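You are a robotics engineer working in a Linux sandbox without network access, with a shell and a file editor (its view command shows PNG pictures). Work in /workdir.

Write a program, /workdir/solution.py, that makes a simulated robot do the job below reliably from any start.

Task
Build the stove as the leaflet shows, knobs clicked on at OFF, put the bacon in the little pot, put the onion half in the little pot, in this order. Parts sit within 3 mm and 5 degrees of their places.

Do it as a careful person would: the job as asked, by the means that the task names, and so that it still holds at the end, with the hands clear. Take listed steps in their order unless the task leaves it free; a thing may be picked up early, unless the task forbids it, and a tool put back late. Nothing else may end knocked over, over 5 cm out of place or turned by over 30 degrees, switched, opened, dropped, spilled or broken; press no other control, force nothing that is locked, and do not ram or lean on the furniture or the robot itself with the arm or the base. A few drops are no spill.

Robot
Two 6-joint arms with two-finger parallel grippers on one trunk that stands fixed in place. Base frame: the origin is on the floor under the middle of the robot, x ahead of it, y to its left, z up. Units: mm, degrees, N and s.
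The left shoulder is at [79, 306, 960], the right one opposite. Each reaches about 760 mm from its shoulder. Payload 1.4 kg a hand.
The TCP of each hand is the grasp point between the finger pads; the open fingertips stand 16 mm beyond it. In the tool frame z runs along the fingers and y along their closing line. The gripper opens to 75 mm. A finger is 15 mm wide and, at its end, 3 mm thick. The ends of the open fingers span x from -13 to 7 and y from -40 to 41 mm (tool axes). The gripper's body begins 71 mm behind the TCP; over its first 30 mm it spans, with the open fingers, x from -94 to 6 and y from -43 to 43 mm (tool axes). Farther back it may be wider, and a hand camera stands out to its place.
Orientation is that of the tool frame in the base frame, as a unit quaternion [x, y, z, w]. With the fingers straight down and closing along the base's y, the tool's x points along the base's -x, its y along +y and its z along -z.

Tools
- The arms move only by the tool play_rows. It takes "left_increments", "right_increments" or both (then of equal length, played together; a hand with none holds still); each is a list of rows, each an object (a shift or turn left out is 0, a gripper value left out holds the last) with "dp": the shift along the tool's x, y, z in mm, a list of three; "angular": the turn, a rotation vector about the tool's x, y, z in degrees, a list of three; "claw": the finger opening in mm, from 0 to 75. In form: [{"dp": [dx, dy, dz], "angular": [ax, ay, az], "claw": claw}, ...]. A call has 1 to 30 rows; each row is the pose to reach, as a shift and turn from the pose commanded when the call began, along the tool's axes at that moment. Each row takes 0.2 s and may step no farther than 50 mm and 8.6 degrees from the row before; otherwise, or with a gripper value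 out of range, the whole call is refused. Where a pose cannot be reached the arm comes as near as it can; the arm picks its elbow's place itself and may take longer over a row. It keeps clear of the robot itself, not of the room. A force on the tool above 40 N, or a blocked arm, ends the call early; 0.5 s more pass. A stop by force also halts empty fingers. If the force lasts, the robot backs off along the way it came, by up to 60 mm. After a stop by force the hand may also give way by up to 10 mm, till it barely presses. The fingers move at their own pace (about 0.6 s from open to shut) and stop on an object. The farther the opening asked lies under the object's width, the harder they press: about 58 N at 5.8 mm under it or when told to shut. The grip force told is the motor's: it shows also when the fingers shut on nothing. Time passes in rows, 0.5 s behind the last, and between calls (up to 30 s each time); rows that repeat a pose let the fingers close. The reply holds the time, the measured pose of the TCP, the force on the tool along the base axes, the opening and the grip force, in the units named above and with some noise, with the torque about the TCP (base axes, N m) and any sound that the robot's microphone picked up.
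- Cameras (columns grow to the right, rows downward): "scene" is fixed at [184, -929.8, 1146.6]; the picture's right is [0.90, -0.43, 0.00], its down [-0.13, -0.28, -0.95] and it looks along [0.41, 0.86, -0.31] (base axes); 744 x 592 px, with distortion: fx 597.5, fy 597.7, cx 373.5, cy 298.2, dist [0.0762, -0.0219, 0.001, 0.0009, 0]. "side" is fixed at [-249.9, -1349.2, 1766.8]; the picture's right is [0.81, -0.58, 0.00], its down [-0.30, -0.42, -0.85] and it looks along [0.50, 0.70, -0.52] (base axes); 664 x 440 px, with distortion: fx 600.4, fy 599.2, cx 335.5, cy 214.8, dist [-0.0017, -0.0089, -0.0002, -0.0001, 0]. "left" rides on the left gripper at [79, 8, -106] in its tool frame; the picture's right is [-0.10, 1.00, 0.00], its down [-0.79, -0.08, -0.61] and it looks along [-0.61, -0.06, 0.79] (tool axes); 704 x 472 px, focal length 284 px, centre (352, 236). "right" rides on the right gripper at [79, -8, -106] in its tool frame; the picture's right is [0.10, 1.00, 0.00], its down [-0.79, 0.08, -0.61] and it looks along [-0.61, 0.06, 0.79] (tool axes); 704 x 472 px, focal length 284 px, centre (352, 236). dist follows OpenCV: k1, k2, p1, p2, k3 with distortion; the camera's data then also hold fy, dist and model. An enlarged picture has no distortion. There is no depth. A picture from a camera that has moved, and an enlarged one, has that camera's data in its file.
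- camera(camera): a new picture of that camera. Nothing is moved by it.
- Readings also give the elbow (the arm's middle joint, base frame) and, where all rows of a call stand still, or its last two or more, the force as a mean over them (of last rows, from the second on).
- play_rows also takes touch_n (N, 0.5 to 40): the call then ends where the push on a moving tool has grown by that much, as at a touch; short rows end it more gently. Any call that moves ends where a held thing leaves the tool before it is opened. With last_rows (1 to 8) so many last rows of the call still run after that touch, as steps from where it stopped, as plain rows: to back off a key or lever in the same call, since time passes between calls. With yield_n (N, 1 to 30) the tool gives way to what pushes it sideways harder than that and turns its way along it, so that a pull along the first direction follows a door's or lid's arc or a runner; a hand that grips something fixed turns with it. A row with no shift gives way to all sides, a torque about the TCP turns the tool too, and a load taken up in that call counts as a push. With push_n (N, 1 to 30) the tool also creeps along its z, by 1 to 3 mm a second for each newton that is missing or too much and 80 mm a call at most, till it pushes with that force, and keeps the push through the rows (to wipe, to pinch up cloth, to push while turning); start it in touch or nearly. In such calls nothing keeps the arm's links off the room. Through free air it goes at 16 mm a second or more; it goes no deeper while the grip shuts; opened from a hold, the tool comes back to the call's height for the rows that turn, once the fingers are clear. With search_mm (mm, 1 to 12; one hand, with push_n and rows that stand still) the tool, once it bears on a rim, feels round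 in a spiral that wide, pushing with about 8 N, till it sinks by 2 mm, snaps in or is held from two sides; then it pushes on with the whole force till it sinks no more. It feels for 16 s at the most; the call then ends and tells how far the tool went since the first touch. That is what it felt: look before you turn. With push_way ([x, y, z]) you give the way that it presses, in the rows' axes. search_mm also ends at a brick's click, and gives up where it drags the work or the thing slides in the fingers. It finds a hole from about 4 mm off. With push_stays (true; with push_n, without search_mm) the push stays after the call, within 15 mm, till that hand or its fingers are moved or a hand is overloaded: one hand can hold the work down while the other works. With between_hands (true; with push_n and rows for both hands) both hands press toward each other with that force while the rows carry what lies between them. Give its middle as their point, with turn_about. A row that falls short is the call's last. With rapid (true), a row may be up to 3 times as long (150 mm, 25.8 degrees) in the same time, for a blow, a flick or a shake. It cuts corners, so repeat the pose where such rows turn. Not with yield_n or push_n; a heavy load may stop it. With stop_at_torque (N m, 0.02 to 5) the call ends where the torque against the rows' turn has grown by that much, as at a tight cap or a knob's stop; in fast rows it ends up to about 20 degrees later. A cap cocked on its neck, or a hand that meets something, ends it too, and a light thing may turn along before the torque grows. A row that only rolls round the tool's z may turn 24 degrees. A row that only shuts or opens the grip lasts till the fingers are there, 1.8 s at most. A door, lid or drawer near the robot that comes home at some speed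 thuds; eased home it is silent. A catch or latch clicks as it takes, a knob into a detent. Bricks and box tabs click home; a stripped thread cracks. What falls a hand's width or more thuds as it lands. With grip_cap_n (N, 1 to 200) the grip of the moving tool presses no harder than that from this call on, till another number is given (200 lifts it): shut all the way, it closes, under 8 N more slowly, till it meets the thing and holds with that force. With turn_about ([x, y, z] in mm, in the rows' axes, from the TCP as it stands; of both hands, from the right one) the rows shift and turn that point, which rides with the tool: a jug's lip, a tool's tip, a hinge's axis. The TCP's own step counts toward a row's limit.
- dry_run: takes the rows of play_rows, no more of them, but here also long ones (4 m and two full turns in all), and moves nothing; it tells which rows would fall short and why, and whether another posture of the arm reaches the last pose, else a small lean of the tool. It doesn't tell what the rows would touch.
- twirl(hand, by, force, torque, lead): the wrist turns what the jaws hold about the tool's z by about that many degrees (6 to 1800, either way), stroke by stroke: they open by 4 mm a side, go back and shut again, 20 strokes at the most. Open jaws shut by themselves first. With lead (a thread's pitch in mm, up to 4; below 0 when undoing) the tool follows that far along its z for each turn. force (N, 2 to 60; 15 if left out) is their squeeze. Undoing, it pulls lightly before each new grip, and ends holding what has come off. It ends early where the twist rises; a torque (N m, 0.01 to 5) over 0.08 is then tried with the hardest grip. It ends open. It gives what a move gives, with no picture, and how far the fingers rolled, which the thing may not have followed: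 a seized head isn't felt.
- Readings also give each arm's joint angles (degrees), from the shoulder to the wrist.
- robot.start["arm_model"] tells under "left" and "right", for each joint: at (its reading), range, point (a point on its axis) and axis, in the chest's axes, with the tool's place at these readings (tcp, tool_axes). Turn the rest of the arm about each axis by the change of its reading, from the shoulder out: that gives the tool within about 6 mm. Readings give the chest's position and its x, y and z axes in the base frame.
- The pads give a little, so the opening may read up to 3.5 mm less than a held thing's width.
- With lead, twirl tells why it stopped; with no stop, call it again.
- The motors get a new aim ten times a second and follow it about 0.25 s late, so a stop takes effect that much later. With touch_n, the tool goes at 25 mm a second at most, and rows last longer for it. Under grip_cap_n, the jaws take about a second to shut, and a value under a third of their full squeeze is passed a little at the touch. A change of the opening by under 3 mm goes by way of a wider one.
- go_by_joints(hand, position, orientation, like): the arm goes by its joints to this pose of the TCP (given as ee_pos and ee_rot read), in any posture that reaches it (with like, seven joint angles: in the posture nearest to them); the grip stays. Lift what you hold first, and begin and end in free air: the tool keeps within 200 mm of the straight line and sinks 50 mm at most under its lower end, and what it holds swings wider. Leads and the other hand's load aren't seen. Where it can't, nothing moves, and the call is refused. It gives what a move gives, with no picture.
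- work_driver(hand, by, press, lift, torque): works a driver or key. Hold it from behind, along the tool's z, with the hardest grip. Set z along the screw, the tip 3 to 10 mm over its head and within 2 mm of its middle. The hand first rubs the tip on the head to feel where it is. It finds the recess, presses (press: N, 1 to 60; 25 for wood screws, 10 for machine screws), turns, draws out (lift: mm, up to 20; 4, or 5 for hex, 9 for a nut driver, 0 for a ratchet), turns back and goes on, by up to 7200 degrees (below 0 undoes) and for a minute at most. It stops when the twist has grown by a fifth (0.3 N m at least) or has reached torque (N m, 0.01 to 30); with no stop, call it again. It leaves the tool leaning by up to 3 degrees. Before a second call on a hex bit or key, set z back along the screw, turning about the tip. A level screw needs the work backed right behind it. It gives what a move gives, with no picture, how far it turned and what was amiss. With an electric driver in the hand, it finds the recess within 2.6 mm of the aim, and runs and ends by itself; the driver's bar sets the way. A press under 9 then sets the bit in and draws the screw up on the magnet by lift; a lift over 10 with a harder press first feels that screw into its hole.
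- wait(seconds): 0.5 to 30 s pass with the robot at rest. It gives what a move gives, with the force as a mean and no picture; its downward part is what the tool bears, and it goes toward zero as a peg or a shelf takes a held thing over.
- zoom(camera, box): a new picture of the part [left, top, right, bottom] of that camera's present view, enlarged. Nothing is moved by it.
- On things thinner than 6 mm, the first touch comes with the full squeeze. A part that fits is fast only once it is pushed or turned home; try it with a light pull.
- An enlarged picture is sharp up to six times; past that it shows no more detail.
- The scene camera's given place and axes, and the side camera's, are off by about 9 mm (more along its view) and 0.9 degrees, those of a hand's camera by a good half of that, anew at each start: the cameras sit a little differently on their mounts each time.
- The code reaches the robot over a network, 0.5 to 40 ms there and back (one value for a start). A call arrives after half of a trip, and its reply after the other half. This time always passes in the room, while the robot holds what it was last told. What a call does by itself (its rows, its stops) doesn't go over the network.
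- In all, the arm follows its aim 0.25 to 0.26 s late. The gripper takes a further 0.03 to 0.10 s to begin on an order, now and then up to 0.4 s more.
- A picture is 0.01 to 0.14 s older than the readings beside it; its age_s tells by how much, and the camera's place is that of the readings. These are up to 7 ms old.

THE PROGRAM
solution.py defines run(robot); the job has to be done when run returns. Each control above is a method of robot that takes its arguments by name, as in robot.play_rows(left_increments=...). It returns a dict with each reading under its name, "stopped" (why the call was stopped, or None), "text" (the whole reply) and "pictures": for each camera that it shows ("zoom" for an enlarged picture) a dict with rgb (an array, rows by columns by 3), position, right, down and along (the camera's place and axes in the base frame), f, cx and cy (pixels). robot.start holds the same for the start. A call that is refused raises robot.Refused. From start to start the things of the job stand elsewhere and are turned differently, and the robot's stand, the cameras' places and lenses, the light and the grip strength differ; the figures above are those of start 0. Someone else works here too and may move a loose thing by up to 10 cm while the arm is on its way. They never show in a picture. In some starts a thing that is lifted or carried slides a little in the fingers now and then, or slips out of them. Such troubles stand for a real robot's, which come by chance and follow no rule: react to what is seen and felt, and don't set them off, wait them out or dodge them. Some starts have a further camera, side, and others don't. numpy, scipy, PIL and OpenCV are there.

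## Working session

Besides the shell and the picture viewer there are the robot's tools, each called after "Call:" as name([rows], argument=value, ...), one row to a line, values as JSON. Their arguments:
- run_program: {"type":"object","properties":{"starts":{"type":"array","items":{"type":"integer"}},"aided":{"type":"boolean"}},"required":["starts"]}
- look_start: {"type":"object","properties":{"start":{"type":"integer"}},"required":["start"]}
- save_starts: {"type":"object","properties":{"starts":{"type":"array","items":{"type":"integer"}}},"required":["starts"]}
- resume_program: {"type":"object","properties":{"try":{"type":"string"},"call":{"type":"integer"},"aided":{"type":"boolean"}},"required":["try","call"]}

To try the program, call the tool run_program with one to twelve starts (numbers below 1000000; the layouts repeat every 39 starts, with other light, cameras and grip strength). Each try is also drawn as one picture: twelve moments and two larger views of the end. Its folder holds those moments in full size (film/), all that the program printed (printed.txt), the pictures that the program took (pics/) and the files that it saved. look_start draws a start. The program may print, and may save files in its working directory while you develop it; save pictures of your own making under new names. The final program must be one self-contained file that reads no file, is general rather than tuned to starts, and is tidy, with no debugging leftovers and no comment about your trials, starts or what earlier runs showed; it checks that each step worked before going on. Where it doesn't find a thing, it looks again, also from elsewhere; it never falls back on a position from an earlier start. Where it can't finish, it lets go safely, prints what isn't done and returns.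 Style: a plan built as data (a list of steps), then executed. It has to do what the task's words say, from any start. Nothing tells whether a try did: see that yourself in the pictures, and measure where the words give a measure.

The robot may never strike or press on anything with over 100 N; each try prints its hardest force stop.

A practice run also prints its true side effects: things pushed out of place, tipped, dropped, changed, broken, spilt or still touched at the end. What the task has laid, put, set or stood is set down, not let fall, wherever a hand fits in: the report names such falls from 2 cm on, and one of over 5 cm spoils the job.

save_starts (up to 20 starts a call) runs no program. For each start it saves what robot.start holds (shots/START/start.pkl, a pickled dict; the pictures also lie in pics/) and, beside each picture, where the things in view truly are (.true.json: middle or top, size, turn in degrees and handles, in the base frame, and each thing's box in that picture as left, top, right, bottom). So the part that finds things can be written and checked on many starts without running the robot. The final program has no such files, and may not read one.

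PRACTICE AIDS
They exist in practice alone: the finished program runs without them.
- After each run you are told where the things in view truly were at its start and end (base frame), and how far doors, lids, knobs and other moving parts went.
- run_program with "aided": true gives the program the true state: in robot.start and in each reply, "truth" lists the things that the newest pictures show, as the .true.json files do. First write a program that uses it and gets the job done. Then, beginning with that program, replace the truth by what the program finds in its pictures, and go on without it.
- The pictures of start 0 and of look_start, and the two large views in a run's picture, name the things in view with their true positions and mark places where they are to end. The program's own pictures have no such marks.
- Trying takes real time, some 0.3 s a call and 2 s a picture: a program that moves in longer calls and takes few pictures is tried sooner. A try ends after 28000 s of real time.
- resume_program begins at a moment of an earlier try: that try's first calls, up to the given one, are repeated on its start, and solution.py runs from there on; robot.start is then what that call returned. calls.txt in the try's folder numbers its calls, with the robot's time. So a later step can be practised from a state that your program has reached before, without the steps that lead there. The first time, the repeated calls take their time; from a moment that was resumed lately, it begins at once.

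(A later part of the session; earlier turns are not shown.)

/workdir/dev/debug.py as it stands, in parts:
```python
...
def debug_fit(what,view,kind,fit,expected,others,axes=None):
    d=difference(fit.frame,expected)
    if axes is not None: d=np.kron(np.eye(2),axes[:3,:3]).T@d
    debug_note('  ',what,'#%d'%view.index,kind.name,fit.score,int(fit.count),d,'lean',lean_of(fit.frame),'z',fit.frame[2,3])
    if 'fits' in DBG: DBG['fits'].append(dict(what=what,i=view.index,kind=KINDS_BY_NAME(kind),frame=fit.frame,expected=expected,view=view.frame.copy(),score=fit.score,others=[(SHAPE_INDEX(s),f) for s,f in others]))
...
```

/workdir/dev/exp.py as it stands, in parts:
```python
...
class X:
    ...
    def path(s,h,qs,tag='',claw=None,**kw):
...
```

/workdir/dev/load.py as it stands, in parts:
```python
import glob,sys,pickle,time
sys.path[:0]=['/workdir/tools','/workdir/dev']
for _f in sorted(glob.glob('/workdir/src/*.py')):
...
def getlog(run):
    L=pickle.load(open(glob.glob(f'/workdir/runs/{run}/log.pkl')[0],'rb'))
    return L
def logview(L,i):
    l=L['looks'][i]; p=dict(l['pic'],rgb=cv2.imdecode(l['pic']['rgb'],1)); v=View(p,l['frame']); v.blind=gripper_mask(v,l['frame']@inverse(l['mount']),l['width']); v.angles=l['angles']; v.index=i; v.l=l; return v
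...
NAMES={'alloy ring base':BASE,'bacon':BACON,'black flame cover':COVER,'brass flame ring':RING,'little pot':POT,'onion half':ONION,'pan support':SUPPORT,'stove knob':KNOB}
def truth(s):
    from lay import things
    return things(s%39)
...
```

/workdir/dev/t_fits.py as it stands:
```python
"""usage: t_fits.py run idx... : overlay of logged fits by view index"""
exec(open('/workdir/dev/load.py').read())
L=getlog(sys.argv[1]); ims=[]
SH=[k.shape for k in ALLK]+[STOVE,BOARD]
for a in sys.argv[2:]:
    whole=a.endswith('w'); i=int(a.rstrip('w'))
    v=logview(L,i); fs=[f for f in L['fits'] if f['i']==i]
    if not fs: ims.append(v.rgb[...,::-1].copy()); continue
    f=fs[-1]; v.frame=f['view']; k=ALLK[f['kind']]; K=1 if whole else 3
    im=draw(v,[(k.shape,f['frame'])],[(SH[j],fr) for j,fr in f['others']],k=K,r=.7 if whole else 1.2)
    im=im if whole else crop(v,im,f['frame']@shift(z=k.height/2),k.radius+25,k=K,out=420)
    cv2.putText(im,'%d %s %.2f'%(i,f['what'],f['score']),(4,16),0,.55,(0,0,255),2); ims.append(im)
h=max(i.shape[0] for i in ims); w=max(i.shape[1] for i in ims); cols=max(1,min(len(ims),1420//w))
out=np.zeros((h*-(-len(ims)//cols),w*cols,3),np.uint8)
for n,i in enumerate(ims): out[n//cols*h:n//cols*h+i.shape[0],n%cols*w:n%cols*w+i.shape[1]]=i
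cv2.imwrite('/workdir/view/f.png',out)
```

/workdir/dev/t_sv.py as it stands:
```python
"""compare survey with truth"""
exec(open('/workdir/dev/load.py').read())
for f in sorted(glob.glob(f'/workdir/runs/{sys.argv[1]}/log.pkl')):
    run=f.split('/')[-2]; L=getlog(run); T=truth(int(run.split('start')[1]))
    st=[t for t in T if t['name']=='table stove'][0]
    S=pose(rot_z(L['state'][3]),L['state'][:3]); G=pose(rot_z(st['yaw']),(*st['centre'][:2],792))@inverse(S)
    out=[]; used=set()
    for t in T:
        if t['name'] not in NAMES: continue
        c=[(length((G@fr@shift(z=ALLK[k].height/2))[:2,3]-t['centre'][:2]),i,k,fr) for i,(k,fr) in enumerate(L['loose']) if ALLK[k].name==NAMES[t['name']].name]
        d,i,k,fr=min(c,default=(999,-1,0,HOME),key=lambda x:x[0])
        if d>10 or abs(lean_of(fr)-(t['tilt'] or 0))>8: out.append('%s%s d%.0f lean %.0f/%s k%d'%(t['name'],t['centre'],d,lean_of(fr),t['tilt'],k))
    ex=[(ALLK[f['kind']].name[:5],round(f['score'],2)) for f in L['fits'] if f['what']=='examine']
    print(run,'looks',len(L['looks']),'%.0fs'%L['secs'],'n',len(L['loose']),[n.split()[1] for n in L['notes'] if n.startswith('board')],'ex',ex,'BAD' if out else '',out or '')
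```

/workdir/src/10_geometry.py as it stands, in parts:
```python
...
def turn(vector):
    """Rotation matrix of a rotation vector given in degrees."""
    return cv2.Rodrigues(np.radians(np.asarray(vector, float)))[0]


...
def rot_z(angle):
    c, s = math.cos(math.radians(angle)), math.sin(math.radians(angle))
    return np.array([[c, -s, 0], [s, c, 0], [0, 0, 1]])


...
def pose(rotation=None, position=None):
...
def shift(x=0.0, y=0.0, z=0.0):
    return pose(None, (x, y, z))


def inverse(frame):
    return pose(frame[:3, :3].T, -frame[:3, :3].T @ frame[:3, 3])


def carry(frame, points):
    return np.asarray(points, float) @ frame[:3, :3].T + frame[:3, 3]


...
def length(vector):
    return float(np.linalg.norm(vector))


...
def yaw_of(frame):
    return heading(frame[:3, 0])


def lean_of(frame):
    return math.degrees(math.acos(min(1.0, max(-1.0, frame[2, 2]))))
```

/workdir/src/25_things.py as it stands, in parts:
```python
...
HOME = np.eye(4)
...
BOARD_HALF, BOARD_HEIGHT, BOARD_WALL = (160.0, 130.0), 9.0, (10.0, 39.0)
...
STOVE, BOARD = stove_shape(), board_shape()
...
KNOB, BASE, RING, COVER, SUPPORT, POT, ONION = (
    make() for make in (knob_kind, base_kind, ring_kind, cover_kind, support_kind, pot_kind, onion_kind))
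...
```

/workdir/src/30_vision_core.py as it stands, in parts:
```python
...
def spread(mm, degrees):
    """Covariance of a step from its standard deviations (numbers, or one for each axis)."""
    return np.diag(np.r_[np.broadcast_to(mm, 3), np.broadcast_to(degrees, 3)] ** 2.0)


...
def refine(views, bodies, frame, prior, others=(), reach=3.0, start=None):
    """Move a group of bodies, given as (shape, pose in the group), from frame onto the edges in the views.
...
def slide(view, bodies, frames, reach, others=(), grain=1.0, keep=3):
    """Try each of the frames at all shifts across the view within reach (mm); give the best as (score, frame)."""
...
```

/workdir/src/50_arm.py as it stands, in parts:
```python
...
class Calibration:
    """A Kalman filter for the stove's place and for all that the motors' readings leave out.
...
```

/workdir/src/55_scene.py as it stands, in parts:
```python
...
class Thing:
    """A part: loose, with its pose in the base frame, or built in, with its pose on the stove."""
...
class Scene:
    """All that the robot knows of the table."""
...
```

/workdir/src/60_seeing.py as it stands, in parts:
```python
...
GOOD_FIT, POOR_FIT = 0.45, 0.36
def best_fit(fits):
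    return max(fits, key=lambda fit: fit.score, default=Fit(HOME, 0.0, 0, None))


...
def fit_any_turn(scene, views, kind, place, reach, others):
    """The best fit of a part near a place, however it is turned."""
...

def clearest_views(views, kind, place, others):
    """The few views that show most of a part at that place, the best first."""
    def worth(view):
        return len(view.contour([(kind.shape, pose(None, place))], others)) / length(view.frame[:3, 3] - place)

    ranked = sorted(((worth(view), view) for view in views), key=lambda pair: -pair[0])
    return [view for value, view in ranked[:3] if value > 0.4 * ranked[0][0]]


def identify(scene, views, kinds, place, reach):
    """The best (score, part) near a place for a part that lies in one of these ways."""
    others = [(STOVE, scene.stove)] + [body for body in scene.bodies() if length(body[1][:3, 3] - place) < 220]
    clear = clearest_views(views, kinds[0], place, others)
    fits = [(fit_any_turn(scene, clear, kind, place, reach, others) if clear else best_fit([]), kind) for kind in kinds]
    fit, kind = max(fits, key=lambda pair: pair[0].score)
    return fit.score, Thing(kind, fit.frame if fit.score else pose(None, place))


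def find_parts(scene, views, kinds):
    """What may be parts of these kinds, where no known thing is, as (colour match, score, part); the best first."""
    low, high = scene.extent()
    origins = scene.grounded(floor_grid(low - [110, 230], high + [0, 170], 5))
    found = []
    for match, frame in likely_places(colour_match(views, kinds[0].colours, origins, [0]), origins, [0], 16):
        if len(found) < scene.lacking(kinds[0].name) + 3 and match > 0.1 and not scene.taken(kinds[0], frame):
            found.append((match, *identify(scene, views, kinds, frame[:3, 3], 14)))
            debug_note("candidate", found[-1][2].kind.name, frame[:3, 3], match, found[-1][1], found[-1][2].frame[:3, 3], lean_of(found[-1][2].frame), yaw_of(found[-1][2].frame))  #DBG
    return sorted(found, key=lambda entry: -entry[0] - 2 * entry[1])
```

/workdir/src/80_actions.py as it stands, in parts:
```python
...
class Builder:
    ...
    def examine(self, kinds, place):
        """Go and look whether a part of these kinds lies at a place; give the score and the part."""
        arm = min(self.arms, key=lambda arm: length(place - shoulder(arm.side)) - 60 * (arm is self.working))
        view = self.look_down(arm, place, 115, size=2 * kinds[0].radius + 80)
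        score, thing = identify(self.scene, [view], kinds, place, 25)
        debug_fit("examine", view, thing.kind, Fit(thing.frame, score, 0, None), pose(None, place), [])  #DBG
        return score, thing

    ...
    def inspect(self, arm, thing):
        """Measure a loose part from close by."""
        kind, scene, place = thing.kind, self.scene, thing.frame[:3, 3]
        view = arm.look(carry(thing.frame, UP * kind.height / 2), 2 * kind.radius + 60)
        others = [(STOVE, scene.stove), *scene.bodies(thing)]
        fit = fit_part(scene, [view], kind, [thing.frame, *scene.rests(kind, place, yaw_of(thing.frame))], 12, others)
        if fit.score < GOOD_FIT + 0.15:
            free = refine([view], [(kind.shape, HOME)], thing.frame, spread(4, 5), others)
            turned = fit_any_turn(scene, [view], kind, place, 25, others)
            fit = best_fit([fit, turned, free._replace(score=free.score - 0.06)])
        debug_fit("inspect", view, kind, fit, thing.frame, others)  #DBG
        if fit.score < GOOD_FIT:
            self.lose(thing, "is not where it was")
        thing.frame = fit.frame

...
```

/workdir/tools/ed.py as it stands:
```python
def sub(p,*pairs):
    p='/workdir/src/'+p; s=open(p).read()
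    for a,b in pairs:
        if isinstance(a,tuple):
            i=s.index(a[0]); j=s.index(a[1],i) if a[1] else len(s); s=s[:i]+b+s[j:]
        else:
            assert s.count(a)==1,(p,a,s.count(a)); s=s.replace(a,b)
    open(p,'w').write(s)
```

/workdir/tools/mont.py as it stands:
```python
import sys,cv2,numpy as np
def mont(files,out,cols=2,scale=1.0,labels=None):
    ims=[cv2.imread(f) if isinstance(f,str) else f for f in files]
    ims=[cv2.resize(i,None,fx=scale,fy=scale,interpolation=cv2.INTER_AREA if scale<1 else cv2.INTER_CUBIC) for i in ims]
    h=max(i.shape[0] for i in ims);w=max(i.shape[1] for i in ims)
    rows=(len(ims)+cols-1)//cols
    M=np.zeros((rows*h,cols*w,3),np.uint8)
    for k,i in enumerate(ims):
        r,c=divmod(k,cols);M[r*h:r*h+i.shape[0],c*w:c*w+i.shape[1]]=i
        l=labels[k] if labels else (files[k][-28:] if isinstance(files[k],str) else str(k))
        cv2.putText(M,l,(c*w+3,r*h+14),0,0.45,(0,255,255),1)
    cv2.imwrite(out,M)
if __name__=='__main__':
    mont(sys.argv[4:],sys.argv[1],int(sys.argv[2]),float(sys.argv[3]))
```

Call:
run_program(starts=[41,42,44,45,47,49,50,54,55,56], aided=true)

```text
start 41: the program ran to its end; ended at 52 s after 33 calls; force stops 0; side effects: none; picture: runs/022_start41/film.png
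truly, at the start (base frame, mm): table stove middle [418.0, 173.0, 775.0], turned 93.0 degrees; alloy ring base middle [285.0, 405.0, 758.0], turned -90.0 degrees; brass flame ring middle [513.0, 398.0, 755.0], turned -46.0 degrees; black flame cover middle [235.0, -198.0, 755.0], turned -121.0 degrees; pan support middle [282.0, 549.0, 774.0], turned -175.0 degrees; alloy ring base middle [377.0, 405.0, 758.0], turned -90.0 degrees; brass flame ring middle [237.0, 158.0, 746.0], turned -59.0 degrees; black flame cover middle [462.0, -48.0, 756.0], turned -90.0 degrees; pan support middle [470.0, 548.0, 774.0], turned -45.0 degrees; little pot middle [468.0, -188.0, 777.0], turned -90.0 degrees; stove knob middle [232.0, -117.0, 760.0], turned 58.0 degrees; stove knob middle [343.0, -128.0, 762.0], turned -90.0 degrees; bacon middle [258.0, -317.0, 753.0], turned -105.0 degrees; little pot top [468.0, -188.0, 753.0], turned 90.0 degrees; onion half middle [350.0, -266.0, 763.0], turned -143.0 degrees; little pot board middle [400.0, -140.0, 759.0], turned -90.0 degrees
truly, at the end (base frame, mm): table stove middle [418.0, 173.0, 775.0], turned 93.0 degrees; alloy ring base middle [285.0, 405.0, 758.0], turned -90.0 degrees; brass flame ring middle [513.0, 398.0, 755.0], turned -46.0 degrees; black flame cover middle [235.0, -198.0, 755.0], turned -121.0 degrees; pan support middle [282.0, 549.0, 774.0], turned -175.0 degrees; alloy ring base middle [377.0, 405.0, 758.0], turned -90.0 degrees; brass flame ring middle [237.0, 158.0, 746.0], turned -59.0 degrees; black flame cover middle [462.0, -48.0, 756.0], turned -90.0 degrees; pan support middle [470.0, 548.0, 774.0], turned -45.0 degrees; little pot middle [468.0, -188.0, 777.0], turned -90.0 degrees; stove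 knob middle [232.0, -117.0, 760.0], turned 58.0 degrees; stove knob middle [343.0, -128.0, 762.0], turned -90.0 degrees; bacon middle [258.0, -317.0, 753.0], turned -105.0 degrees; little pot top [468.0, -188.0, 753.0], turned 90.0 degrees; onion half middle [350.0, -266.0, 763.0], turned -143.0 degrees; little pot board middle [400.0, -140.0, 759.0], turned -90.0 degrees

start 42: the program ran to its end; ended at 78 s after 35 calls; force stops 0; side effects: none; picture: runs/022_start42/film.png
truly, at the start (base frame, mm): table stove middle [520.0, 276.0, 775.0], turned -89.0 degrees; alloy ring base middle [352.0, 441.0, 754.0], turned 79.0 degrees; brass flame ring middle [576.0, 514.0, 755.0], turned -89.0 degrees; black flame cover middle [436.0, 14.0, 756.0], turned 19.0 degrees; pan support middle [405.0, 654.0, 774.0], turned -44.0 degrees; alloy ring base middle [473.0, 512.0, 758.0], turned -89.0 degrees; brass flame ring middle [323.0, 92.0, 751.0], turned -51.0 degrees; black flame cover middle [609.0, 60.0, 756.0], turned -96.0 degrees; pan support middle [576.0, 630.0, 774.0], turned -91.0 degrees; little pot middle [568.0, -88.0, 777.0], turned -90.0 degrees; stove knob middle [329.0, -11.0, 759.0], turned -173.0 degrees; stove knob middle [460.0, -57.0, 762.0], turned -121.0 degrees; bacon middle [333.0, -75.0, 761.0], turned 158.0 degrees; little pot top [568.0, -88.0, 753.0], turned 90.0 degrees; onion half middle [427.0, -129.0, 763.0], turned -155.0 degrees; little pot board middle [500.0, -40.0, 759.0], turned -90.0 degrees
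truly, at the end (base frame, mm): table stove middle [520.0, 276.0, 775.0], turned -89.0 degrees; alloy ring base middle [352.0, 441.0, 754.0], turned 79.0 degrees; brass flame ring middle [576.0, 514.0, 755.0], turned -89.0 degrees; black flame cover middle [436.0, 14.0, 756.0], turned 19.0 degrees; pan support middle [405.0, 654.0, 774.0], turned -44.0 degrees; alloy ring base middle [473.0, 512.0, 758.0], turned -89.0 degrees; brass flame ring middle [323.0, 92.0, 751.0], turned -51.0 degrees; black flame cover middle [609.0, 60.0, 756.0], turned -96.0 degrees; pan support middle [576.0, 630.0, 774.0], turned -91.0 degrees; little pot middle [568.0, -88.0, 777.0], turned -90.0 degrees; stove knob middle [329.0, -11.0, 759.0], turned -173.0 degrees; stove knob middle [460.0, -57.0, 762.0], turned -121.0 degrees; bacon middle [333.0, -75.0, 761.0], turned 158.0 degrees; little pot top [568.0, -88.0, 753.0], turned 90.0 degrees; onion half middle [427.0, -129.0, 763.0], turned -155.0 degrees; little pot board middle [500.0, -40.0, 759.0], turned -90.0 degrees

start 44: the program ran to its end; ended at 73 s after 36 calls; force stops 0; side effects: none; picture: runs/022_start44/film.png
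truly, at the start (base frame, mm): table stove middle [535.0, 275.0, 775.0], turned -90.0 degrees; alloy ring base middle [360.0, 299.0, 749.0], turned -110.0 degrees; brass flame ring middle [341.0, 398.0, 746.0], turned 134.0 degrees; black flame cover middle [517.0, 29.0, 756.0], turned 27.0 degrees; pan support middle [378.0, 702.0, 772.0], turned 146.0 degrees; alloy ring base middle [564.0, 508.0, 758.0], turned -178.0 degrees; brass flame ring middle [382.0, -158.0, 755.0], turned -90.0 degrees; black flame cover middle [622.0, 2.0, 756.0], turned -101.0 degrees; pan support middle [570.0, 648.0, 774.0], turned -45.0 degrees; little pot middle [583.0, -139.0, 777.0], turned -145.0 degrees; stove knob middle [353.0, -33.0, 762.0], turned -138.0 degrees; stove knob middle [447.0, -40.0, 762.0], turned -91.0 degrees; bacon middle [314.0, -93.0, 755.0], turned -85.0 degrees; little pot top [583.0, -139.0, 753.0], turned 35.0 degrees; onion half middle [450.0, -127.0, 763.0], turned -91.0 degrees; stove grate board middle [500.0, 590.0, 759.0], turned -90.0 degrees
truly, at the end (base frame, mm): table stove middle [535.0, 275.0, 775.0], turned -90.0 degrees; alloy ring base middle [360.0, 299.0, 749.0], turned -110.0 degrees; brass flame ring middle [341.0, 398.0, 746.0], turned 134.0 degrees; black flame cover middle [517.0, 29.0, 756.0], turned 27.0 degrees; pan support middle [378.0, 702.0, 772.0], turned 146.0 degrees; alloy ring base middle [564.0, 508.0, 758.0], turned -178.0 degrees; brass flame ring middle [382.0, -158.0, 755.0], turned -90.0 degrees; black flame cover middle [622.0, 2.0, 756.0], turned -101.0 degrees; pan support middle [570.0, 648.0, 774.0], turned -45.0 degrees; little pot middle [583.0, -139.0, 777.0], turned -145.0 degrees; stove knob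 middle [353.0, -33.0, 762.0], turned -138.0 degrees; stove knob middle [447.0, -40.0, 762.0], turned -91.0 degrees; bacon middle [314.0, -93.0, 755.0], turned -85.0 degrees; little pot top [583.0, -139.0, 753.0], turned 35.0 degrees; onion half middle [450.0, -127.0, 763.0], turned -91.0 degrees; little pot board middle [504.0, -53.0, 759.0], turned -91.0 degrees

start 45: the program ran to its end; ended at 92 s after 39 calls; force stops 0; side effects: none; picture: runs/022_start45/film.png
truly, at the start (base frame, mm): table stove middle [585.0, 125.0, 775.0], turned -90.0 degrees; alloy ring base middle [404.0, 451.0, 758.0], turned 175.0 degrees; brass flame ring middle [413.0, 200.0, 746.0], turned -123.0 degrees; black flame cover middle [416.0, -35.0, 749.0], turned -51.0 degrees; pan support middle [418.0, 571.0, 771.0], turned 88.0 degrees; alloy ring base middle [464.0, 363.0, 758.0], turned -62.0 degrees; brass flame ring middle [401.0, 90.0, 746.0], turned -81.0 degrees; black flame cover middle [556.0, -385.0, 747.0], turned 111.0 degrees; pan support middle [612.0, 589.0, 772.0], turned 39.0 degrees; little pot middle [627.0, -240.0, 777.0], turned -109.0 degrees; stove knob middle [365.0, -121.0, 753.0], turned 94.0 degrees; stove knob middle [510.0, -132.0, 762.0], turned -160.0 degrees; bacon middle [375.0, -297.0, 759.0], turned 34.0 degrees; little pot top [627.0, -240.0, 753.0], turned 71.0 degrees; onion half middle [408.0, -204.0, 763.0], turned -107.0 degrees; little pot board middle [550.0, -190.0, 759.0], turned -90.0 degrees
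truly, at the end (base frame, mm): table stove middle [585.0, 125.0, 775.0], turned -90.0 degrees; alloy ring base middle [404.0, 451.0, 758.0], turned 175.0 degrees; brass flame ring middle [413.0, 200.0, 746.0], turned -123.0 degrees; black flame cover middle [416.0, -35.0, 749.0], turned -51.0 degrees; pan support middle [418.0, 571.0, 771.0], turned 88.0 degrees; alloy ring base middle [464.0, 363.0, 758.0], turned -62.0 degrees; brass flame ring middle [401.0, 90.0, 746.0], turned -81.0 degrees; black flame cover middle [556.0, -385.0, 747.0], turned 111.0 degrees; pan support middle [612.0, 589.0, 772.0], turned 39.0 degrees; little pot middle [627.0, -240.0, 777.0], turned -109.0 degrees; stove knob middle [365.0, -121.0, 753.0], turned 94.0 degrees; stove knob middle [510.0, -132.0, 762.0], turned -160.0 degrees; bacon middle [375.0, -297.0, 759.0], turned 34.0 degrees; little pot top [627.0, -240.0, 753.0], turned 71.0 degrees; onion half middle [408.0, -204.0, 763.0], turned -107.0 degrees; stove grate board middle [550.0, 440.0, 759.0], turned -90.0 degrees

start 47: the program ran to its end; ended at 58 s after 34 calls; force stops 0; side effects: none; picture: runs/022_start47/film.png
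truly, at the start (base frame, mm): table stove middle [500.0, 169.0, 775.0], turned 174.0 degrees; alloy ring base middle [385.0, 355.0, 758.0], turned -90.0 degrees; brass flame ring middle [580.0, 355.0, 755.0], turned -90.0 degrees; black flame cover middle [356.0, -374.0, 747.0], turned 112.0 degrees; pan support middle [384.0, 570.0, 772.0], turned 117.0 degrees; alloy ring base middle [477.0, 355.0, 758.0], turned -90.0 degrees; brass flame ring middle [358.0, -5.0, 746.0], turned 66.0 degrees; black flame cover middle [391.0, -105.0, 756.0], turned -97.0 degrees; pan support middle [570.0, 498.0, 774.0], turned -45.0 degrees; little pot middle [568.0, -238.0, 777.0], turned -90.0 degrees; stove knob middle [324.0, -86.0, 753.0], turned 41.0 degrees; stove knob middle [443.0, -178.0, 762.0], turned -90.0 degrees; bacon middle [344.0, -232.0, 762.0], turned 152.0 degrees; little pot top [568.0, -238.0, 753.0], turned 90.0 degrees; onion half middle [451.0, -297.0, 763.0], turned -34.0 degrees; stove grate board middle [500.0, 440.0, 759.0], turned -90.0 degrees
truly, at the end (base frame, mm): table stove middle [500.0, 169.0, 775.0], turned 174.0 degrees; alloy ring base middle [385.0, 355.0, 758.0], turned -90.0 degrees; brass flame ring middle [580.0, 355.0, 755.0], turned -90.0 degrees; black flame cover middle [356.0, -374.0, 747.0], turned 112.0 degrees; pan support middle [384.0, 570.0, 772.0], turned 117.0 degrees; alloy ring base middle [477.0, 355.0, 758.0], turned -90.0 degrees; brass flame ring middle [358.0, -5.0, 746.0], turned 66.0 degrees; black flame cover middle [391.0, -105.0, 756.0], turned -97.0 degrees; pan support middle [570.0, 498.0, 774.0], turned -45.0 degrees; little pot middle [568.0, -238.0, 777.0], turned -90.0 degrees; stove knob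 middle [324.0, -86.0, 753.0], turned 41.0 degrees; stove knob middle [443.0, -178.0, 762.0], turned -90.0 degrees; bacon middle [344.0, -232.0, 762.0], turned 152.0 degrees; little pot top [568.0, -238.0, 753.0], turned 90.0 degrees; onion half middle [451.0, -297.0, 763.0], turned -34.0 degrees; little pot board middle [500.0, -190.0, 759.0], turned -90.0 degrees

start 49: the program ran to its end; ended at 56 s after 33 calls; force stops 0; side effects: none; picture: runs/022_start49/film.png
truly, at the start (base frame, mm): table stove middle [447.0, 223.0, 775.0], turned -90.0 degrees; alloy ring base middle [267.0, 314.0, 749.0], turned -123.0 degrees; brass flame ring middle [527.0, 450.0, 755.0], turned -69.0 degrees; black flame cover middle [260.0, 171.0, 747.0], turned -152.0 degrees; pan support middle [264.0, 588.0, 774.0], turned 80.0 degrees; alloy ring base middle [268.0, 434.0, 758.0], turned -118.0 degrees; brass flame ring middle [260.0, 28.0, 755.0], turned -107.0 degrees; black flame cover middle [502.0, -3.0, 756.0], turned -23.0 degrees; pan support middle [419.0, 617.0, 774.0], turned -176.0 degrees; little pot middle [463.0, -232.0, 776.0], turned -158.0 degrees; stove knob middle [275.0, -78.0, 762.0], turned -90.0 degrees; stove knob middle [370.0, -67.0, 762.0], turned 27.0 degrees; bacon middle [275.0, -137.0, 762.0], turned 110.0 degrees; little pot top [463.0, -228.0, 752.0], turned 22.0 degrees; onion half middle [330.0, -274.0, 754.0], turned -180.0 degrees; little pot board middle [400.0, -90.0, 759.0], turned -90.0 degrees
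truly, at the end (base frame, mm): table stove middle [447.0, 223.0, 775.0], turned -90.0 degrees; alloy ring base middle [267.0, 314.0, 749.0], turned -123.0 degrees; brass flame ring middle [527.0, 450.0, 755.0], turned -69.0 degrees; black flame cover middle [260.0, 171.0, 747.0], turned -152.0 degrees; pan support middle [264.0, 588.0, 774.0], turned 80.0 degrees; alloy ring base middle [268.0, 434.0, 758.0], turned -118.0 degrees; brass flame ring middle [260.0, 28.0, 755.0], turned -107.0 degrees; black flame cover middle [502.0, -3.0, 756.0], turned -23.0 degrees; pan support middle [419.0, 617.0, 774.0], turned -176.0 degrees; little pot middle [463.0, -232.0, 776.0], turned -158.0 degrees; stove knob middle [275.0, -78.0, 762.0], turned -90.0 degrees; stove knob middle [370.0, -67.0, 762.0], turned 27.0 degrees; bacon middle [275.0, -137.0, 762.0], turned 110.0 degrees; little pot top [463.0, -228.0, 752.0], turned 22.0 degrees; onion half middle [330.0, -274.0, 754.0], turned -180.0 degrees; little pot board middle [400.0, -90.0, 759.0], turned -90.0 degrees

start 50: the program ran to its end; ended at 86 s after 41 calls; force stops 0; side effects: none; picture: runs/022_start50/film.png
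truly, at the start (base frame, mm): table stove middle [435.0, 275.0, 775.0], turned -90.0 degrees; alloy ring base middle [228.0, 430.0, 749.0], turned -135.0 degrees; brass flame ring middle [391.0, 495.0, 755.0], turned -46.0 degrees; black flame cover middle [461.0, 30.0, 756.0], turned 143.0 degrees; pan support middle [283.0, 681.0, 774.0], turned 109.0 degrees; alloy ring base middle [264.0, 307.0, 749.0], turned 143.0 degrees; brass flame ring middle [282.0, 52.0, 755.0], turned -90.0 degrees; black flame cover middle [261.0, 150.0, 747.0], turned 157.0 degrees; pan support middle [470.0, 648.0, 774.0], turned -45.0 degrees; little pot middle [481.0, -139.0, 777.0], turned -166.0 degrees; stove knob middle [247.0, -49.0, 762.0], turned -123.0 degrees; stove knob middle [343.0, -28.0, 762.0], turned -90.0 degrees; bacon middle [263.0, -188.0, 758.0], turned -13.0 degrees; little pot top [481.0, -139.0, 753.0], turned 14.0 degrees; onion half middle [348.0, -115.0, 763.0], turned -90.0 degrees; little pot board middle [400.0, -40.0, 759.0], turned -90.0 degrees
truly, at the end (base frame, mm): table stove middle [435.0, 275.0, 775.0], turned -90.0 degrees; alloy ring base middle [228.0, 430.0, 749.0], turned -135.0 degrees; brass flame ring middle [391.0, 495.0, 755.0], turned -46.0 degrees; black flame cover middle [461.0, 30.0, 756.0], turned 143.0 degrees; pan support middle [283.0, 681.0, 774.0], turned 109.0 degrees; alloy ring base middle [264.0, 307.0, 749.0], turned 143.0 degrees; brass flame ring middle [282.0, 52.0, 755.0], turned -90.0 degrees; black flame cover middle [261.0, 150.0, 747.0], turned 157.0 degrees; pan support middle [470.0, 648.0, 774.0], turned -45.0 degrees; little pot middle [481.0, -139.0, 777.0], turned -166.0 degrees; stove knob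 middle [247.0, -49.0, 762.0], turned -123.0 degrees; stove knob middle [343.0, -28.0, 762.0], turned -90.0 degrees; bacon middle [263.0, -188.0, 758.0], turned -13.0 degrees; little pot top [481.0, -139.0, 753.0], turned 14.0 degrees; onion half middle [348.0, -115.0, 763.0], turned -90.0 degrees; little pot board middle [400.0, -40.0, 759.0], turned -90.0 degrees

start 54: the program ran to its end; ended at 105 s after 42 calls; force stops 0; side effects: none; picture: runs/022_start54/film.png
truly, at the start (base frame, mm): table stove middle [485.0, 225.0, 775.0], turned -90.0 degrees; alloy ring base middle [353.0, 511.0, 758.0], turned -96.0 degrees; brass flame ring middle [572.0, 437.0, 755.0], turned 118.0 degrees; black flame cover middle [302.0, 146.0, 747.0], turned 104.0 degrees; pan support middle [354.0, 630.0, 774.0], turned -178.0 degrees; alloy ring base middle [427.0, 455.0, 758.0], turned -90.0 degrees; brass flame ring middle [314.0, 303.0, 746.0], turned 30.0 degrees; black flame cover middle [551.0, 2.0, 756.0], turned -62.0 degrees; pan support middle [520.0, 696.0, 771.0], turned -14.0 degrees; little pot middle [518.0, -138.0, 777.0], turned -90.0 degrees; stove knob middle [273.0, 45.0, 753.0], turned 9.0 degrees; stove knob middle [413.0, -12.0, 762.0], turned 18.0 degrees; bacon middle [299.0, -148.0, 762.0], turned 92.0 degrees; little pot top [518.0, -138.0, 753.0], turned 90.0 degrees; onion half middle [401.0, -100.0, 763.0], turned -74.0 degrees; little pot board middle [450.0, -90.0, 759.0], turned -90.0 degrees
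truly, at the end (base frame, mm): table stove middle [485.0, 225.0, 775.0], turned -90.0 degrees; alloy ring base middle [353.0, 511.0, 758.0], turned -96.0 degrees; brass flame ring middle [572.0, 437.0, 755.0], turned 118.0 degrees; black flame cover middle [302.0, 146.0, 747.0], turned 104.0 degrees; pan support middle [354.0, 630.0, 774.0], turned -178.0 degrees; alloy ring base middle [427.0, 455.0, 758.0], turned -90.0 degrees; brass flame ring middle [314.0, 303.0, 746.0], turned 30.0 degrees; black flame cover middle [551.0, 2.0, 756.0], turned -62.0 degrees; pan support middle [520.0, 696.0, 771.0], turned -14.0 degrees; little pot middle [518.0, -138.0, 777.0], turned -90.0 degrees; stove knob middle [273.0, 45.0, 753.0], turned 9.0 degrees; stove knob middle [413.0, -12.0, 762.0], turned 18.0 degrees; bacon middle [299.0, -148.0, 762.0], turned 92.0 degrees; little pot top [518.0, -138.0, 753.0], turned 90.0 degrees; onion half middle [401.0, -100.0, 763.0], turned -74.0 degrees; little pot board middle [450.0, -90.0, 759.0], turned -90.0 degrees

start 55: the program ran to its end; ended at 56 s after 33 calls; force stops 0; side effects: none; picture: runs/022_start55/film.png
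truly, at the start (base frame, mm): table stove middle [435.0, 125.0, 775.0], turned -90.0 degrees; alloy ring base middle [335.0, 356.0, 758.0], turned 56.0 degrees; brass flame ring middle [259.0, 184.0, 746.0], turned -121.0 degrees; black flame cover middle [265.0, -379.0, 747.0], turned 12.0 degrees; pan support middle [289.0, 511.0, 774.0], turned -44.0 degrees; alloy ring base middle [265.0, 76.0, 749.0], turned -79.0 degrees; brass flame ring middle [522.0, -102.0, 755.0], turned -14.0 degrees; black flame cover middle [391.0, -150.0, 756.0], turned -179.0 degrees; pan support middle [447.0, 514.0, 774.0], turned -44.0 degrees; little pot middle [486.0, -295.0, 777.0], turned 39.0 degrees; stove knob middle [219.0, -217.0, 753.0], turned 105.0 degrees; stove knob middle [324.0, -160.0, 762.0], turned -8.0 degrees; bacon middle [278.0, -248.0, 762.0], turned 44.0 degrees; little pot top [486.0, -295.0, 753.0], turned -141.0 degrees; onion half middle [348.0, -265.0, 763.0], turned -90.0 degrees; little pot board middle [400.0, -190.0, 759.0], turned -90.0 degrees
truly, at the end (base frame, mm): table stove middle [435.0, 125.0, 775.0], turned -90.0 degrees; alloy ring base middle [335.0, 356.0, 758.0], turned 56.0 degrees; brass flame ring middle [259.0, 184.0, 746.0], turned -121.0 degrees; black flame cover middle [265.0, -379.0, 747.0], turned 12.0 degrees; pan support middle [289.0, 511.0, 774.0], turned -44.0 degrees; alloy ring base middle [265.0, 76.0, 749.0], turned -79.0 degrees; brass flame ring middle [522.0, -102.0, 755.0], turned -14.0 degrees; black flame cover middle [391.0, -150.0, 756.0], turned -179.0 degrees; pan support middle [447.0, 514.0, 774.0], turned -44.0 degrees; little pot middle [486.0, -295.0, 777.0], turned 39.0 degrees; stove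 knob middle [219.0, -217.0, 753.0], turned 105.0 degrees; stove knob middle [324.0, -160.0, 762.0], turned -8.0 degrees; bacon middle [278.0, -248.0, 762.0], turned 44.0 degrees; little pot top [486.0, -295.0, 753.0], turned -141.0 degrees; onion half middle [348.0, -265.0, 763.0], turned -90.0 degrees; little pot board middle [400.0, -190.0, 759.0], turned -90.0 degrees

start 56: the program ran to its end; ended at 142 s after 55 calls; force stops 0; side effects: none; picture: runs/022_start56/film.png
truly, at the start (base frame, mm): table stove middle [443.0, 224.0, 775.0], turned -89.0 degrees; alloy ring base middle [320.0, 489.0, 758.0], turned 32.0 degrees; brass flame ring middle [418.0, 441.0, 755.0], turned 165.0 degrees; black flame cover middle [404.0, 9.0, 756.0], turned -81.0 degrees; pan support middle [285.0, 657.0, 772.0], turned -168.0 degrees; alloy ring base middle [240.0, 286.0, 749.0], turned 91.0 degrees; brass flame ring middle [241.0, -234.0, 751.0], turned -76.0 degrees; black flame cover middle [492.0, -4.0, 756.0], turned -77.0 degrees; pan support middle [470.0, 598.0, 774.0], turned -45.0 degrees; little pot middle [468.0, -138.0, 777.0], turned -90.0 degrees; stove knob middle [220.0, -99.0, 753.0], turned 27.0 degrees; stove knob middle [361.0, -110.0, 762.0], turned 143.0 degrees; bacon middle [278.0, -165.0, 762.0], turned -78.0 degrees; little pot top [468.0, -138.0, 753.0], turned 90.0 degrees; onion half middle [343.0, -197.0, 763.0], turned -169.0 degrees; stove grate board middle [400.0, 540.0, 759.0], turned -90.0 degrees
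truly, at the end (base frame, mm): table stove middle [443.0, 224.0, 775.0], turned -89.0 degrees; alloy ring base middle [320.0, 489.0, 758.0], turned 32.0 degrees; brass flame ring middle [418.0, 441.0, 755.0], turned 165.0 degrees; black flame cover middle [404.0, 9.0, 756.0], turned -81.0 degrees; pan support middle [285.0, 657.0, 772.0], turned -168.0 degrees; alloy ring base middle [240.0, 286.0, 749.0], turned 91.0 degrees; brass flame ring middle [241.0, -234.0, 751.0], turned -76.0 degrees; black flame cover middle [492.0, -4.0, 756.0], turned -77.0 degrees; pan support middle [470.0, 598.0, 774.0], turned -45.0 degrees; little pot middle [468.0, -138.0, 777.0], turned -90.0 degrees; stove knob middle [220.0, -99.0, 753.0], turned 27.0 degrees; stove knob middle [361.0, -110.0, 762.0], turned 143.0 degrees; bacon middle [278.0, -165.0, 762.0], turned -78.0 degrees; little pot top [468.0, -138.0, 753.0], turned 90.0 degrees; onion half middle [343.0, -197.0, 763.0], turned -169.0 degrees; little pot board middle [400.0, -90.0, 759.0], turned -90.0 degrees
```

```bash
cd /workdir && export OMP_NUM_THREADS=1 OPENBLAS_NUM_THREADS=1; python dev/t_sv.py '022*'; cat runs/022*/printed.txt; grep -h candidate runs/022_start56/dbg.txt | sed 's/  */ /g; s/\[ /[/g' | cut -c10-120 | awk '{printf "%s\n",$0}' | grep -i "ring\|bacon" | head -30
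```

```text
022_start41 looks 15 114s n 13 ['0.47', '0.47'] ex [('littl', np.float64(0.67))]  
022_start42 looks 16 153s n 13 ['0.45', '0.41'] ex [('littl', np.float64(0.68)), ('bacon', np.float64(0.66))]  
022_start44 looks 16 151s n 13 ['0.45', '0.42'] ex [('littl', np.float64(0.65)), ('knob', np.float64(0.8))] BAD ['bacon[314.0, -93.0, 755.0] d3 lean 1/90 k8']
022_start45 looks 16 156s n 13 ['0.49', '0.44'] ex [('littl', np.float64(0.67)), ('pan s', np.float64(0.61))]  
022_start47 looks 15 150s n 13 ['0.49', '0.55'] ex [('littl', np.float64(0.64))]  
022_start49 looks 15 141s n 13 ['0.43', '0.51'] ex [('littl', np.float64(0.66))]  
022_start50 looks 19 163s n 13 ['0.43', '0.43'] ex [('littl', np.float64(0.66)), ('knob', np.float64(0.82)), ('knob', np.float64(0.8)), ('onion', np.float64(0.74)), ('bacon', np.float64(0.7))]  
022_start54 looks 17 154s n 13 ['0.48', '0.54'] ex [('littl', np.float64(0.67)), ('pan s', np.float64(0.64)), ('knob', np.float64(0.79))]  
022_start55 looks 15 120s n 13 ['0.55', '0.50'] ex [('littl', np.float64(0.63))]  
022_start56 looks 23 238s n 12 ['0.53', '0.50'] ex [('littl', np.float64(0.69)), ('pan s', np.float64(0.31)), ('pan s', np.float64(0.09))] BAD ['pan support[284.0, 657.0, 772.0] d196 lean 0/7 k4']
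 brass ring [241.44 -235. 742.8 ] 0.93 0.67 [240.31 -231.98 749.34] 12.77 -1.15
 brass ring [416.44 445. 751.11] 0.78 0.71 [415.43 442.81 751.91] 0.28 -0.00
 brass ring [416.44 480. 751.11] 0.28 0.10 [424.48 488.79 752.79] 0.34 0.00
 brass ring [396.44 475. 751.11] 0.25 0.10 [415.6 507.58 751.82] 0.19 -0.00
 brass ring [241.44 -270. 742.8 ] 0.24 0.10 [232.54 -276.26 743.89] 0.13 0.00
 bacon [276.44 -165. 751.98] 0.91 0.62 [276.55 -163.8 751.92] 0.57 101.78
 bacon [141.44 -440. 742.8 ] 0.54 0.29 [139.63 -445.14 743.31] 0.48 -112.73
 bacon [316.44 680. 742.8 ] 0.53 0.35 [311.57 673.1 741.02] 22.22 13.98
 bacon [241.44 615. 751.11] 0.53 0.27 [237.83 619.98 741.66] 1.20 99.52
```

```bash
cd /workdir && export OMP_NUM_THREADS=1 OPENBLAS_NUM_THREADS=1; grep -h "pan supp" runs/022_start56/dbg.txt | sed 's/  */ /g; s/\[ /[/g' | cut -c1-150 | head -24; python dev/t_fits.py 022_start56 15w 15
```

```text
candidate pan support [471.44 600. 751.11] 0.63 0.65 [467.38 600.76 751.48] 0.28 45.30
candidate pan support [276.44 655. 751.11] 0.37 0.61 [282.2 656.87 749.55] 6.49 12.50
candidate pan support [226.44 -155. 742.8 ] 0.27 0.11 [233.97 -156.79 745.52] 1.52 39.14
candidate pan support [291.44 770. 742.8 ] 0.24 0.22 [283.13 752.36 741.54] 0.58 165.59
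candidate pan support [381.44 665. 751.11] 0.23 0.17 [372.28 654.7 752.26] 12.84 89.56
 examine #15 pan support 0.31 0 [0.57 -1.08 3.08 -1.38 -0.18 16.31] lean 1.38 z 752.62
candidate pan support [281.44 655. 751.11] 0.68 0.41 [283.09 658.38 750.63] 1.74 105.15
candidate pan support [206.44 675. 742.8 ] 0.30 0.17 [208.07 679.82 748.13] 5.64 71.51
candidate pan support [271.44 770. 742.8 ] 0.29 0.13 [268.06 776.68 742.54] 0.44 82.61
candidate pan support [196.44 600. 742.8 ] 0.29 0.36 [178.15 601.09 748.31] 4.60 111.30
 examine #19 pan support 0.09 0 [3.02 -6.72 -4.34 -0.21 -0.31 51.13] lean 0.36 z 743.97
candidate pan support [126.44 -50. 742.8 ] 0.19 0.21 [112.19 -52.8 742.63] 0.25 -2.56
survey [440.78 225.38 794.8 -88.78] ((little pot [468.18 -135.75 754.28]) (brass ring [240.31 -231.98 749.34]) (brass ring [415.43 442.81 751.91]) (pa
```

View /workdir/view/f.png

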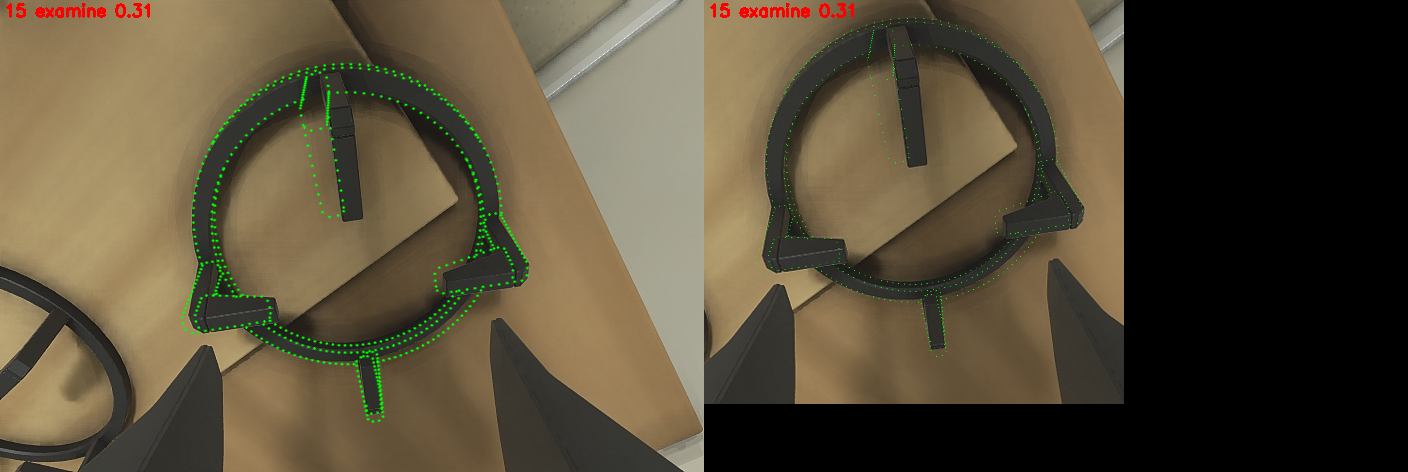

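```bash
cd /workdir && python - <<'E'
import sys; sys.path.insert(0,'/workdir/tools')
from ed import sub
sub('60_seeing.py',
 ("def clearest_views(",'''def fit_askew(view, kind, fit, others):
    """The fit as it is if it is good; else the best one near it, however the part leans."""
    if fit.score > GOOD_FIT + 0.12 or not fit.count:
        return fit
    lean, bodies = math.degrees(math.atan(0.85 * BOARD_HEIGHT / kind.radius)), [(kind.shape, HOME)]
    leans = [turn(rot_z(way)[0] * lean * share) for way in range(0, 360, 30) for share in (0.5, 1.1)]
    yaws = yaw_of(fit.frame) + np.array([0, -7, 7] if kind.period else [0])
    frames = [fit.frame] + [pose(leant @ rot_z(yaw), fit.frame[:3, 3]) for leant in leans for yaw in yaws]
    free = best_fit(refine([view], bodies, start, spread(4, 5), others)
                    for _, start in slide(view, bodies, frames, 10, others, keep=6))
    return best_fit([fit, free._replace(score=free.score - 0.04)])


def clearest_views('''),
 (("def identify(","def find_parts"),'''def identify(scene, views, kinds, place, closely=False):
    """The best (score, part) near a place for a part that lies in one of these ways."""
    others = [(STOVE, scene.stove)] + [body for body in scene.bodies() if length(body[1][:3, 3] - place) < 220]
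    clear, found = clearest_views(views, kinds[0], place, others), [(0.0, Thing(kinds[0], shift(*place)))]
    for kind in kinds if clear else ():
        fit = fit_any_turn(scene, clear, kind, place, 25 if closely else 14, others)
        fit = fit_askew(clear[0], kind, fit, others) if closely else fit
        found.append((fit.score, Thing(kind, fit.frame)))
    return max(found, key=lambda pair: pair[0])


'''),
 ("identify(scene, views, kinds, frame[:3, 3], 14)","identify(scene, views, kinds, frame[:3, 3])"))
sub('80_actions.py',
 ("identify(self.scene, [view], kinds, place, 25)","identify(self.scene, [view], kinds, place, closely=True)"),
 (("            free = refine([view], [(kind.shape, HOME)], thing.frame","        debug_fit(\"inspect\""),'''            free = refine([view], [(kind.shape, HOME)], thing.frame, spread(4, 5), others)
            turned = fit_any_turn(scene, [view], kind, place, 25, others)
            fit = fit_askew(view, kind, best_fit([fit, turned, free._replace(score=free.score - 0.06)]), others)
'''))
E
cat > dev/t_cand.py <<'E'
exec(open('/workdir/dev/load.py').read())
import collections
D=collections.defaultdict(list)
for f in sorted(glob.glob(f'/workdir/runs/{sys.argv[1]}/log.pkl')):
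    run=f.split('/')[-2]; L=getlog(run); T=truth(int(run.split('start')[1]))
    st=[t for t in T if t['name']=='table stove'][0]
    S=pose(rot_z(L['state'][3]),L['state'][:3]); G=pose(rot_z(st['yaw']),(*st['centre'][:2],792))@inverse(S)
    for n in L['notes']:
        m=re.match(r'candidate ([a-z ]+) \[.*?\] ([\d.]+) ([\d.-]+) \[(.*?)\]',n)
        if m:
            p=carry(G,np.array(m[4].split(),float)); ok=any(t['name'] in NAMES and NAMES[t['name']].name==m[1] and length(p[:2]-t['centre'][:2])<15 for t in T)
            D[m[1],ok].append((float(m[2]),float(m[3])))
for k in sorted(D):
    a=sorted(D[k],key=lambda x:x[0]+2*x[1]); print(k,len(a),a[:5] if k[1] else a[-4:])
L=getlog('022_start56'); cal=Calibration(); cal.state=L['state']; sc=Scene(cal); sc.boards=L['boards']; v=logview(L,15); t=time.time()
s,th=identify(sc,[v],(SUPPORT,),np.array([282.2,656.87,749.55]),True); print(s,lean_of(th.frame),th.frame[:3,3],time.time()-t)
E
export OMP_NUM_THREADS=1 OPENBLAS_NUM_THREADS=1; python dev/t_cand.py '022*'
```

```text
('alloy base', False) 30 [(0.44, 0.11), (0.47, 0.1), (0.48, 0.12), (0.45, 0.14)]
('alloy base', True) 20 [(0.68, 0.51), (0.76, 0.55), (0.75, 0.56), (0.85, 0.53), (0.82, 0.55)]
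('bacon', False) 18 [(0.47, 0.37), (0.45, 0.39), (0.53, 0.35), (0.45, 0.41)]
('bacon', True) 10 [(0.76, 0.45), (0.86, 0.43), (0.84, 0.5), (0.81, 0.53), (0.85, 0.52)]
('black cover', False) 30 [(0.43, 0.22), (0.46, 0.23), (0.41, 0.28), (0.44, 0.32)]
('black cover', True) 20 [(0.91, 0.47), (0.95, 0.54), (0.95, 0.54), (0.91, 0.59), (0.86, 0.63)]
('brass ring', False) 15 [(0.32, 0.11), (0.27, 0.14), (0.33, 0.12), (0.26, 0.23)]
('brass ring', True) 35 [(0.29, 0.16), (0.3, 0.19), (0.27, 0.21), (0.29, 0.21), (0.29, 0.21)]
('knob', False) 28 [(0.63, 0.32), (0.82, 0.24), (0.83, 0.24), (0.58, 0.37)]
('knob', True) 20 [(0.78, 0.35), (0.79, 0.44), (0.77, 0.46), (0.88, 0.44), (0.8, 0.5)]
('little pot', False) 25 [(0.14, 0.08), (0.1, 0.1), (0.13, 0.1), (0.15, 0.19)]
('little pot', True) 10 [(0.3, 0.46), (0.47, 0.39), (0.4, 0.46), (0.42, 0.47), (0.45, 0.46)]
('onion half', False) 30 [(0.54, 0.13), (0.53, 0.16), (0.4, 0.26), (0.4, 0.36)]
('onion half', True) 10 [(0.85, 0.28), (0.8, 0.48), (0.83, 0.5), (0.81, 0.51), (0.82, 0.56)]
('pan support', False) 33 [(0.19, 0.21), (0.3, 0.17), (0.24, 0.22), (0.29, 0.36)]
('pan support', True) 22 [(0.32, 0.54), (0.21, 0.62), (0.68, 0.41), (0.37, 0.61), (0.39, 0.62)]
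0.614542128318641 6.759456576760575 [282.82 655.51 752.18] 0.8226141929626465
```

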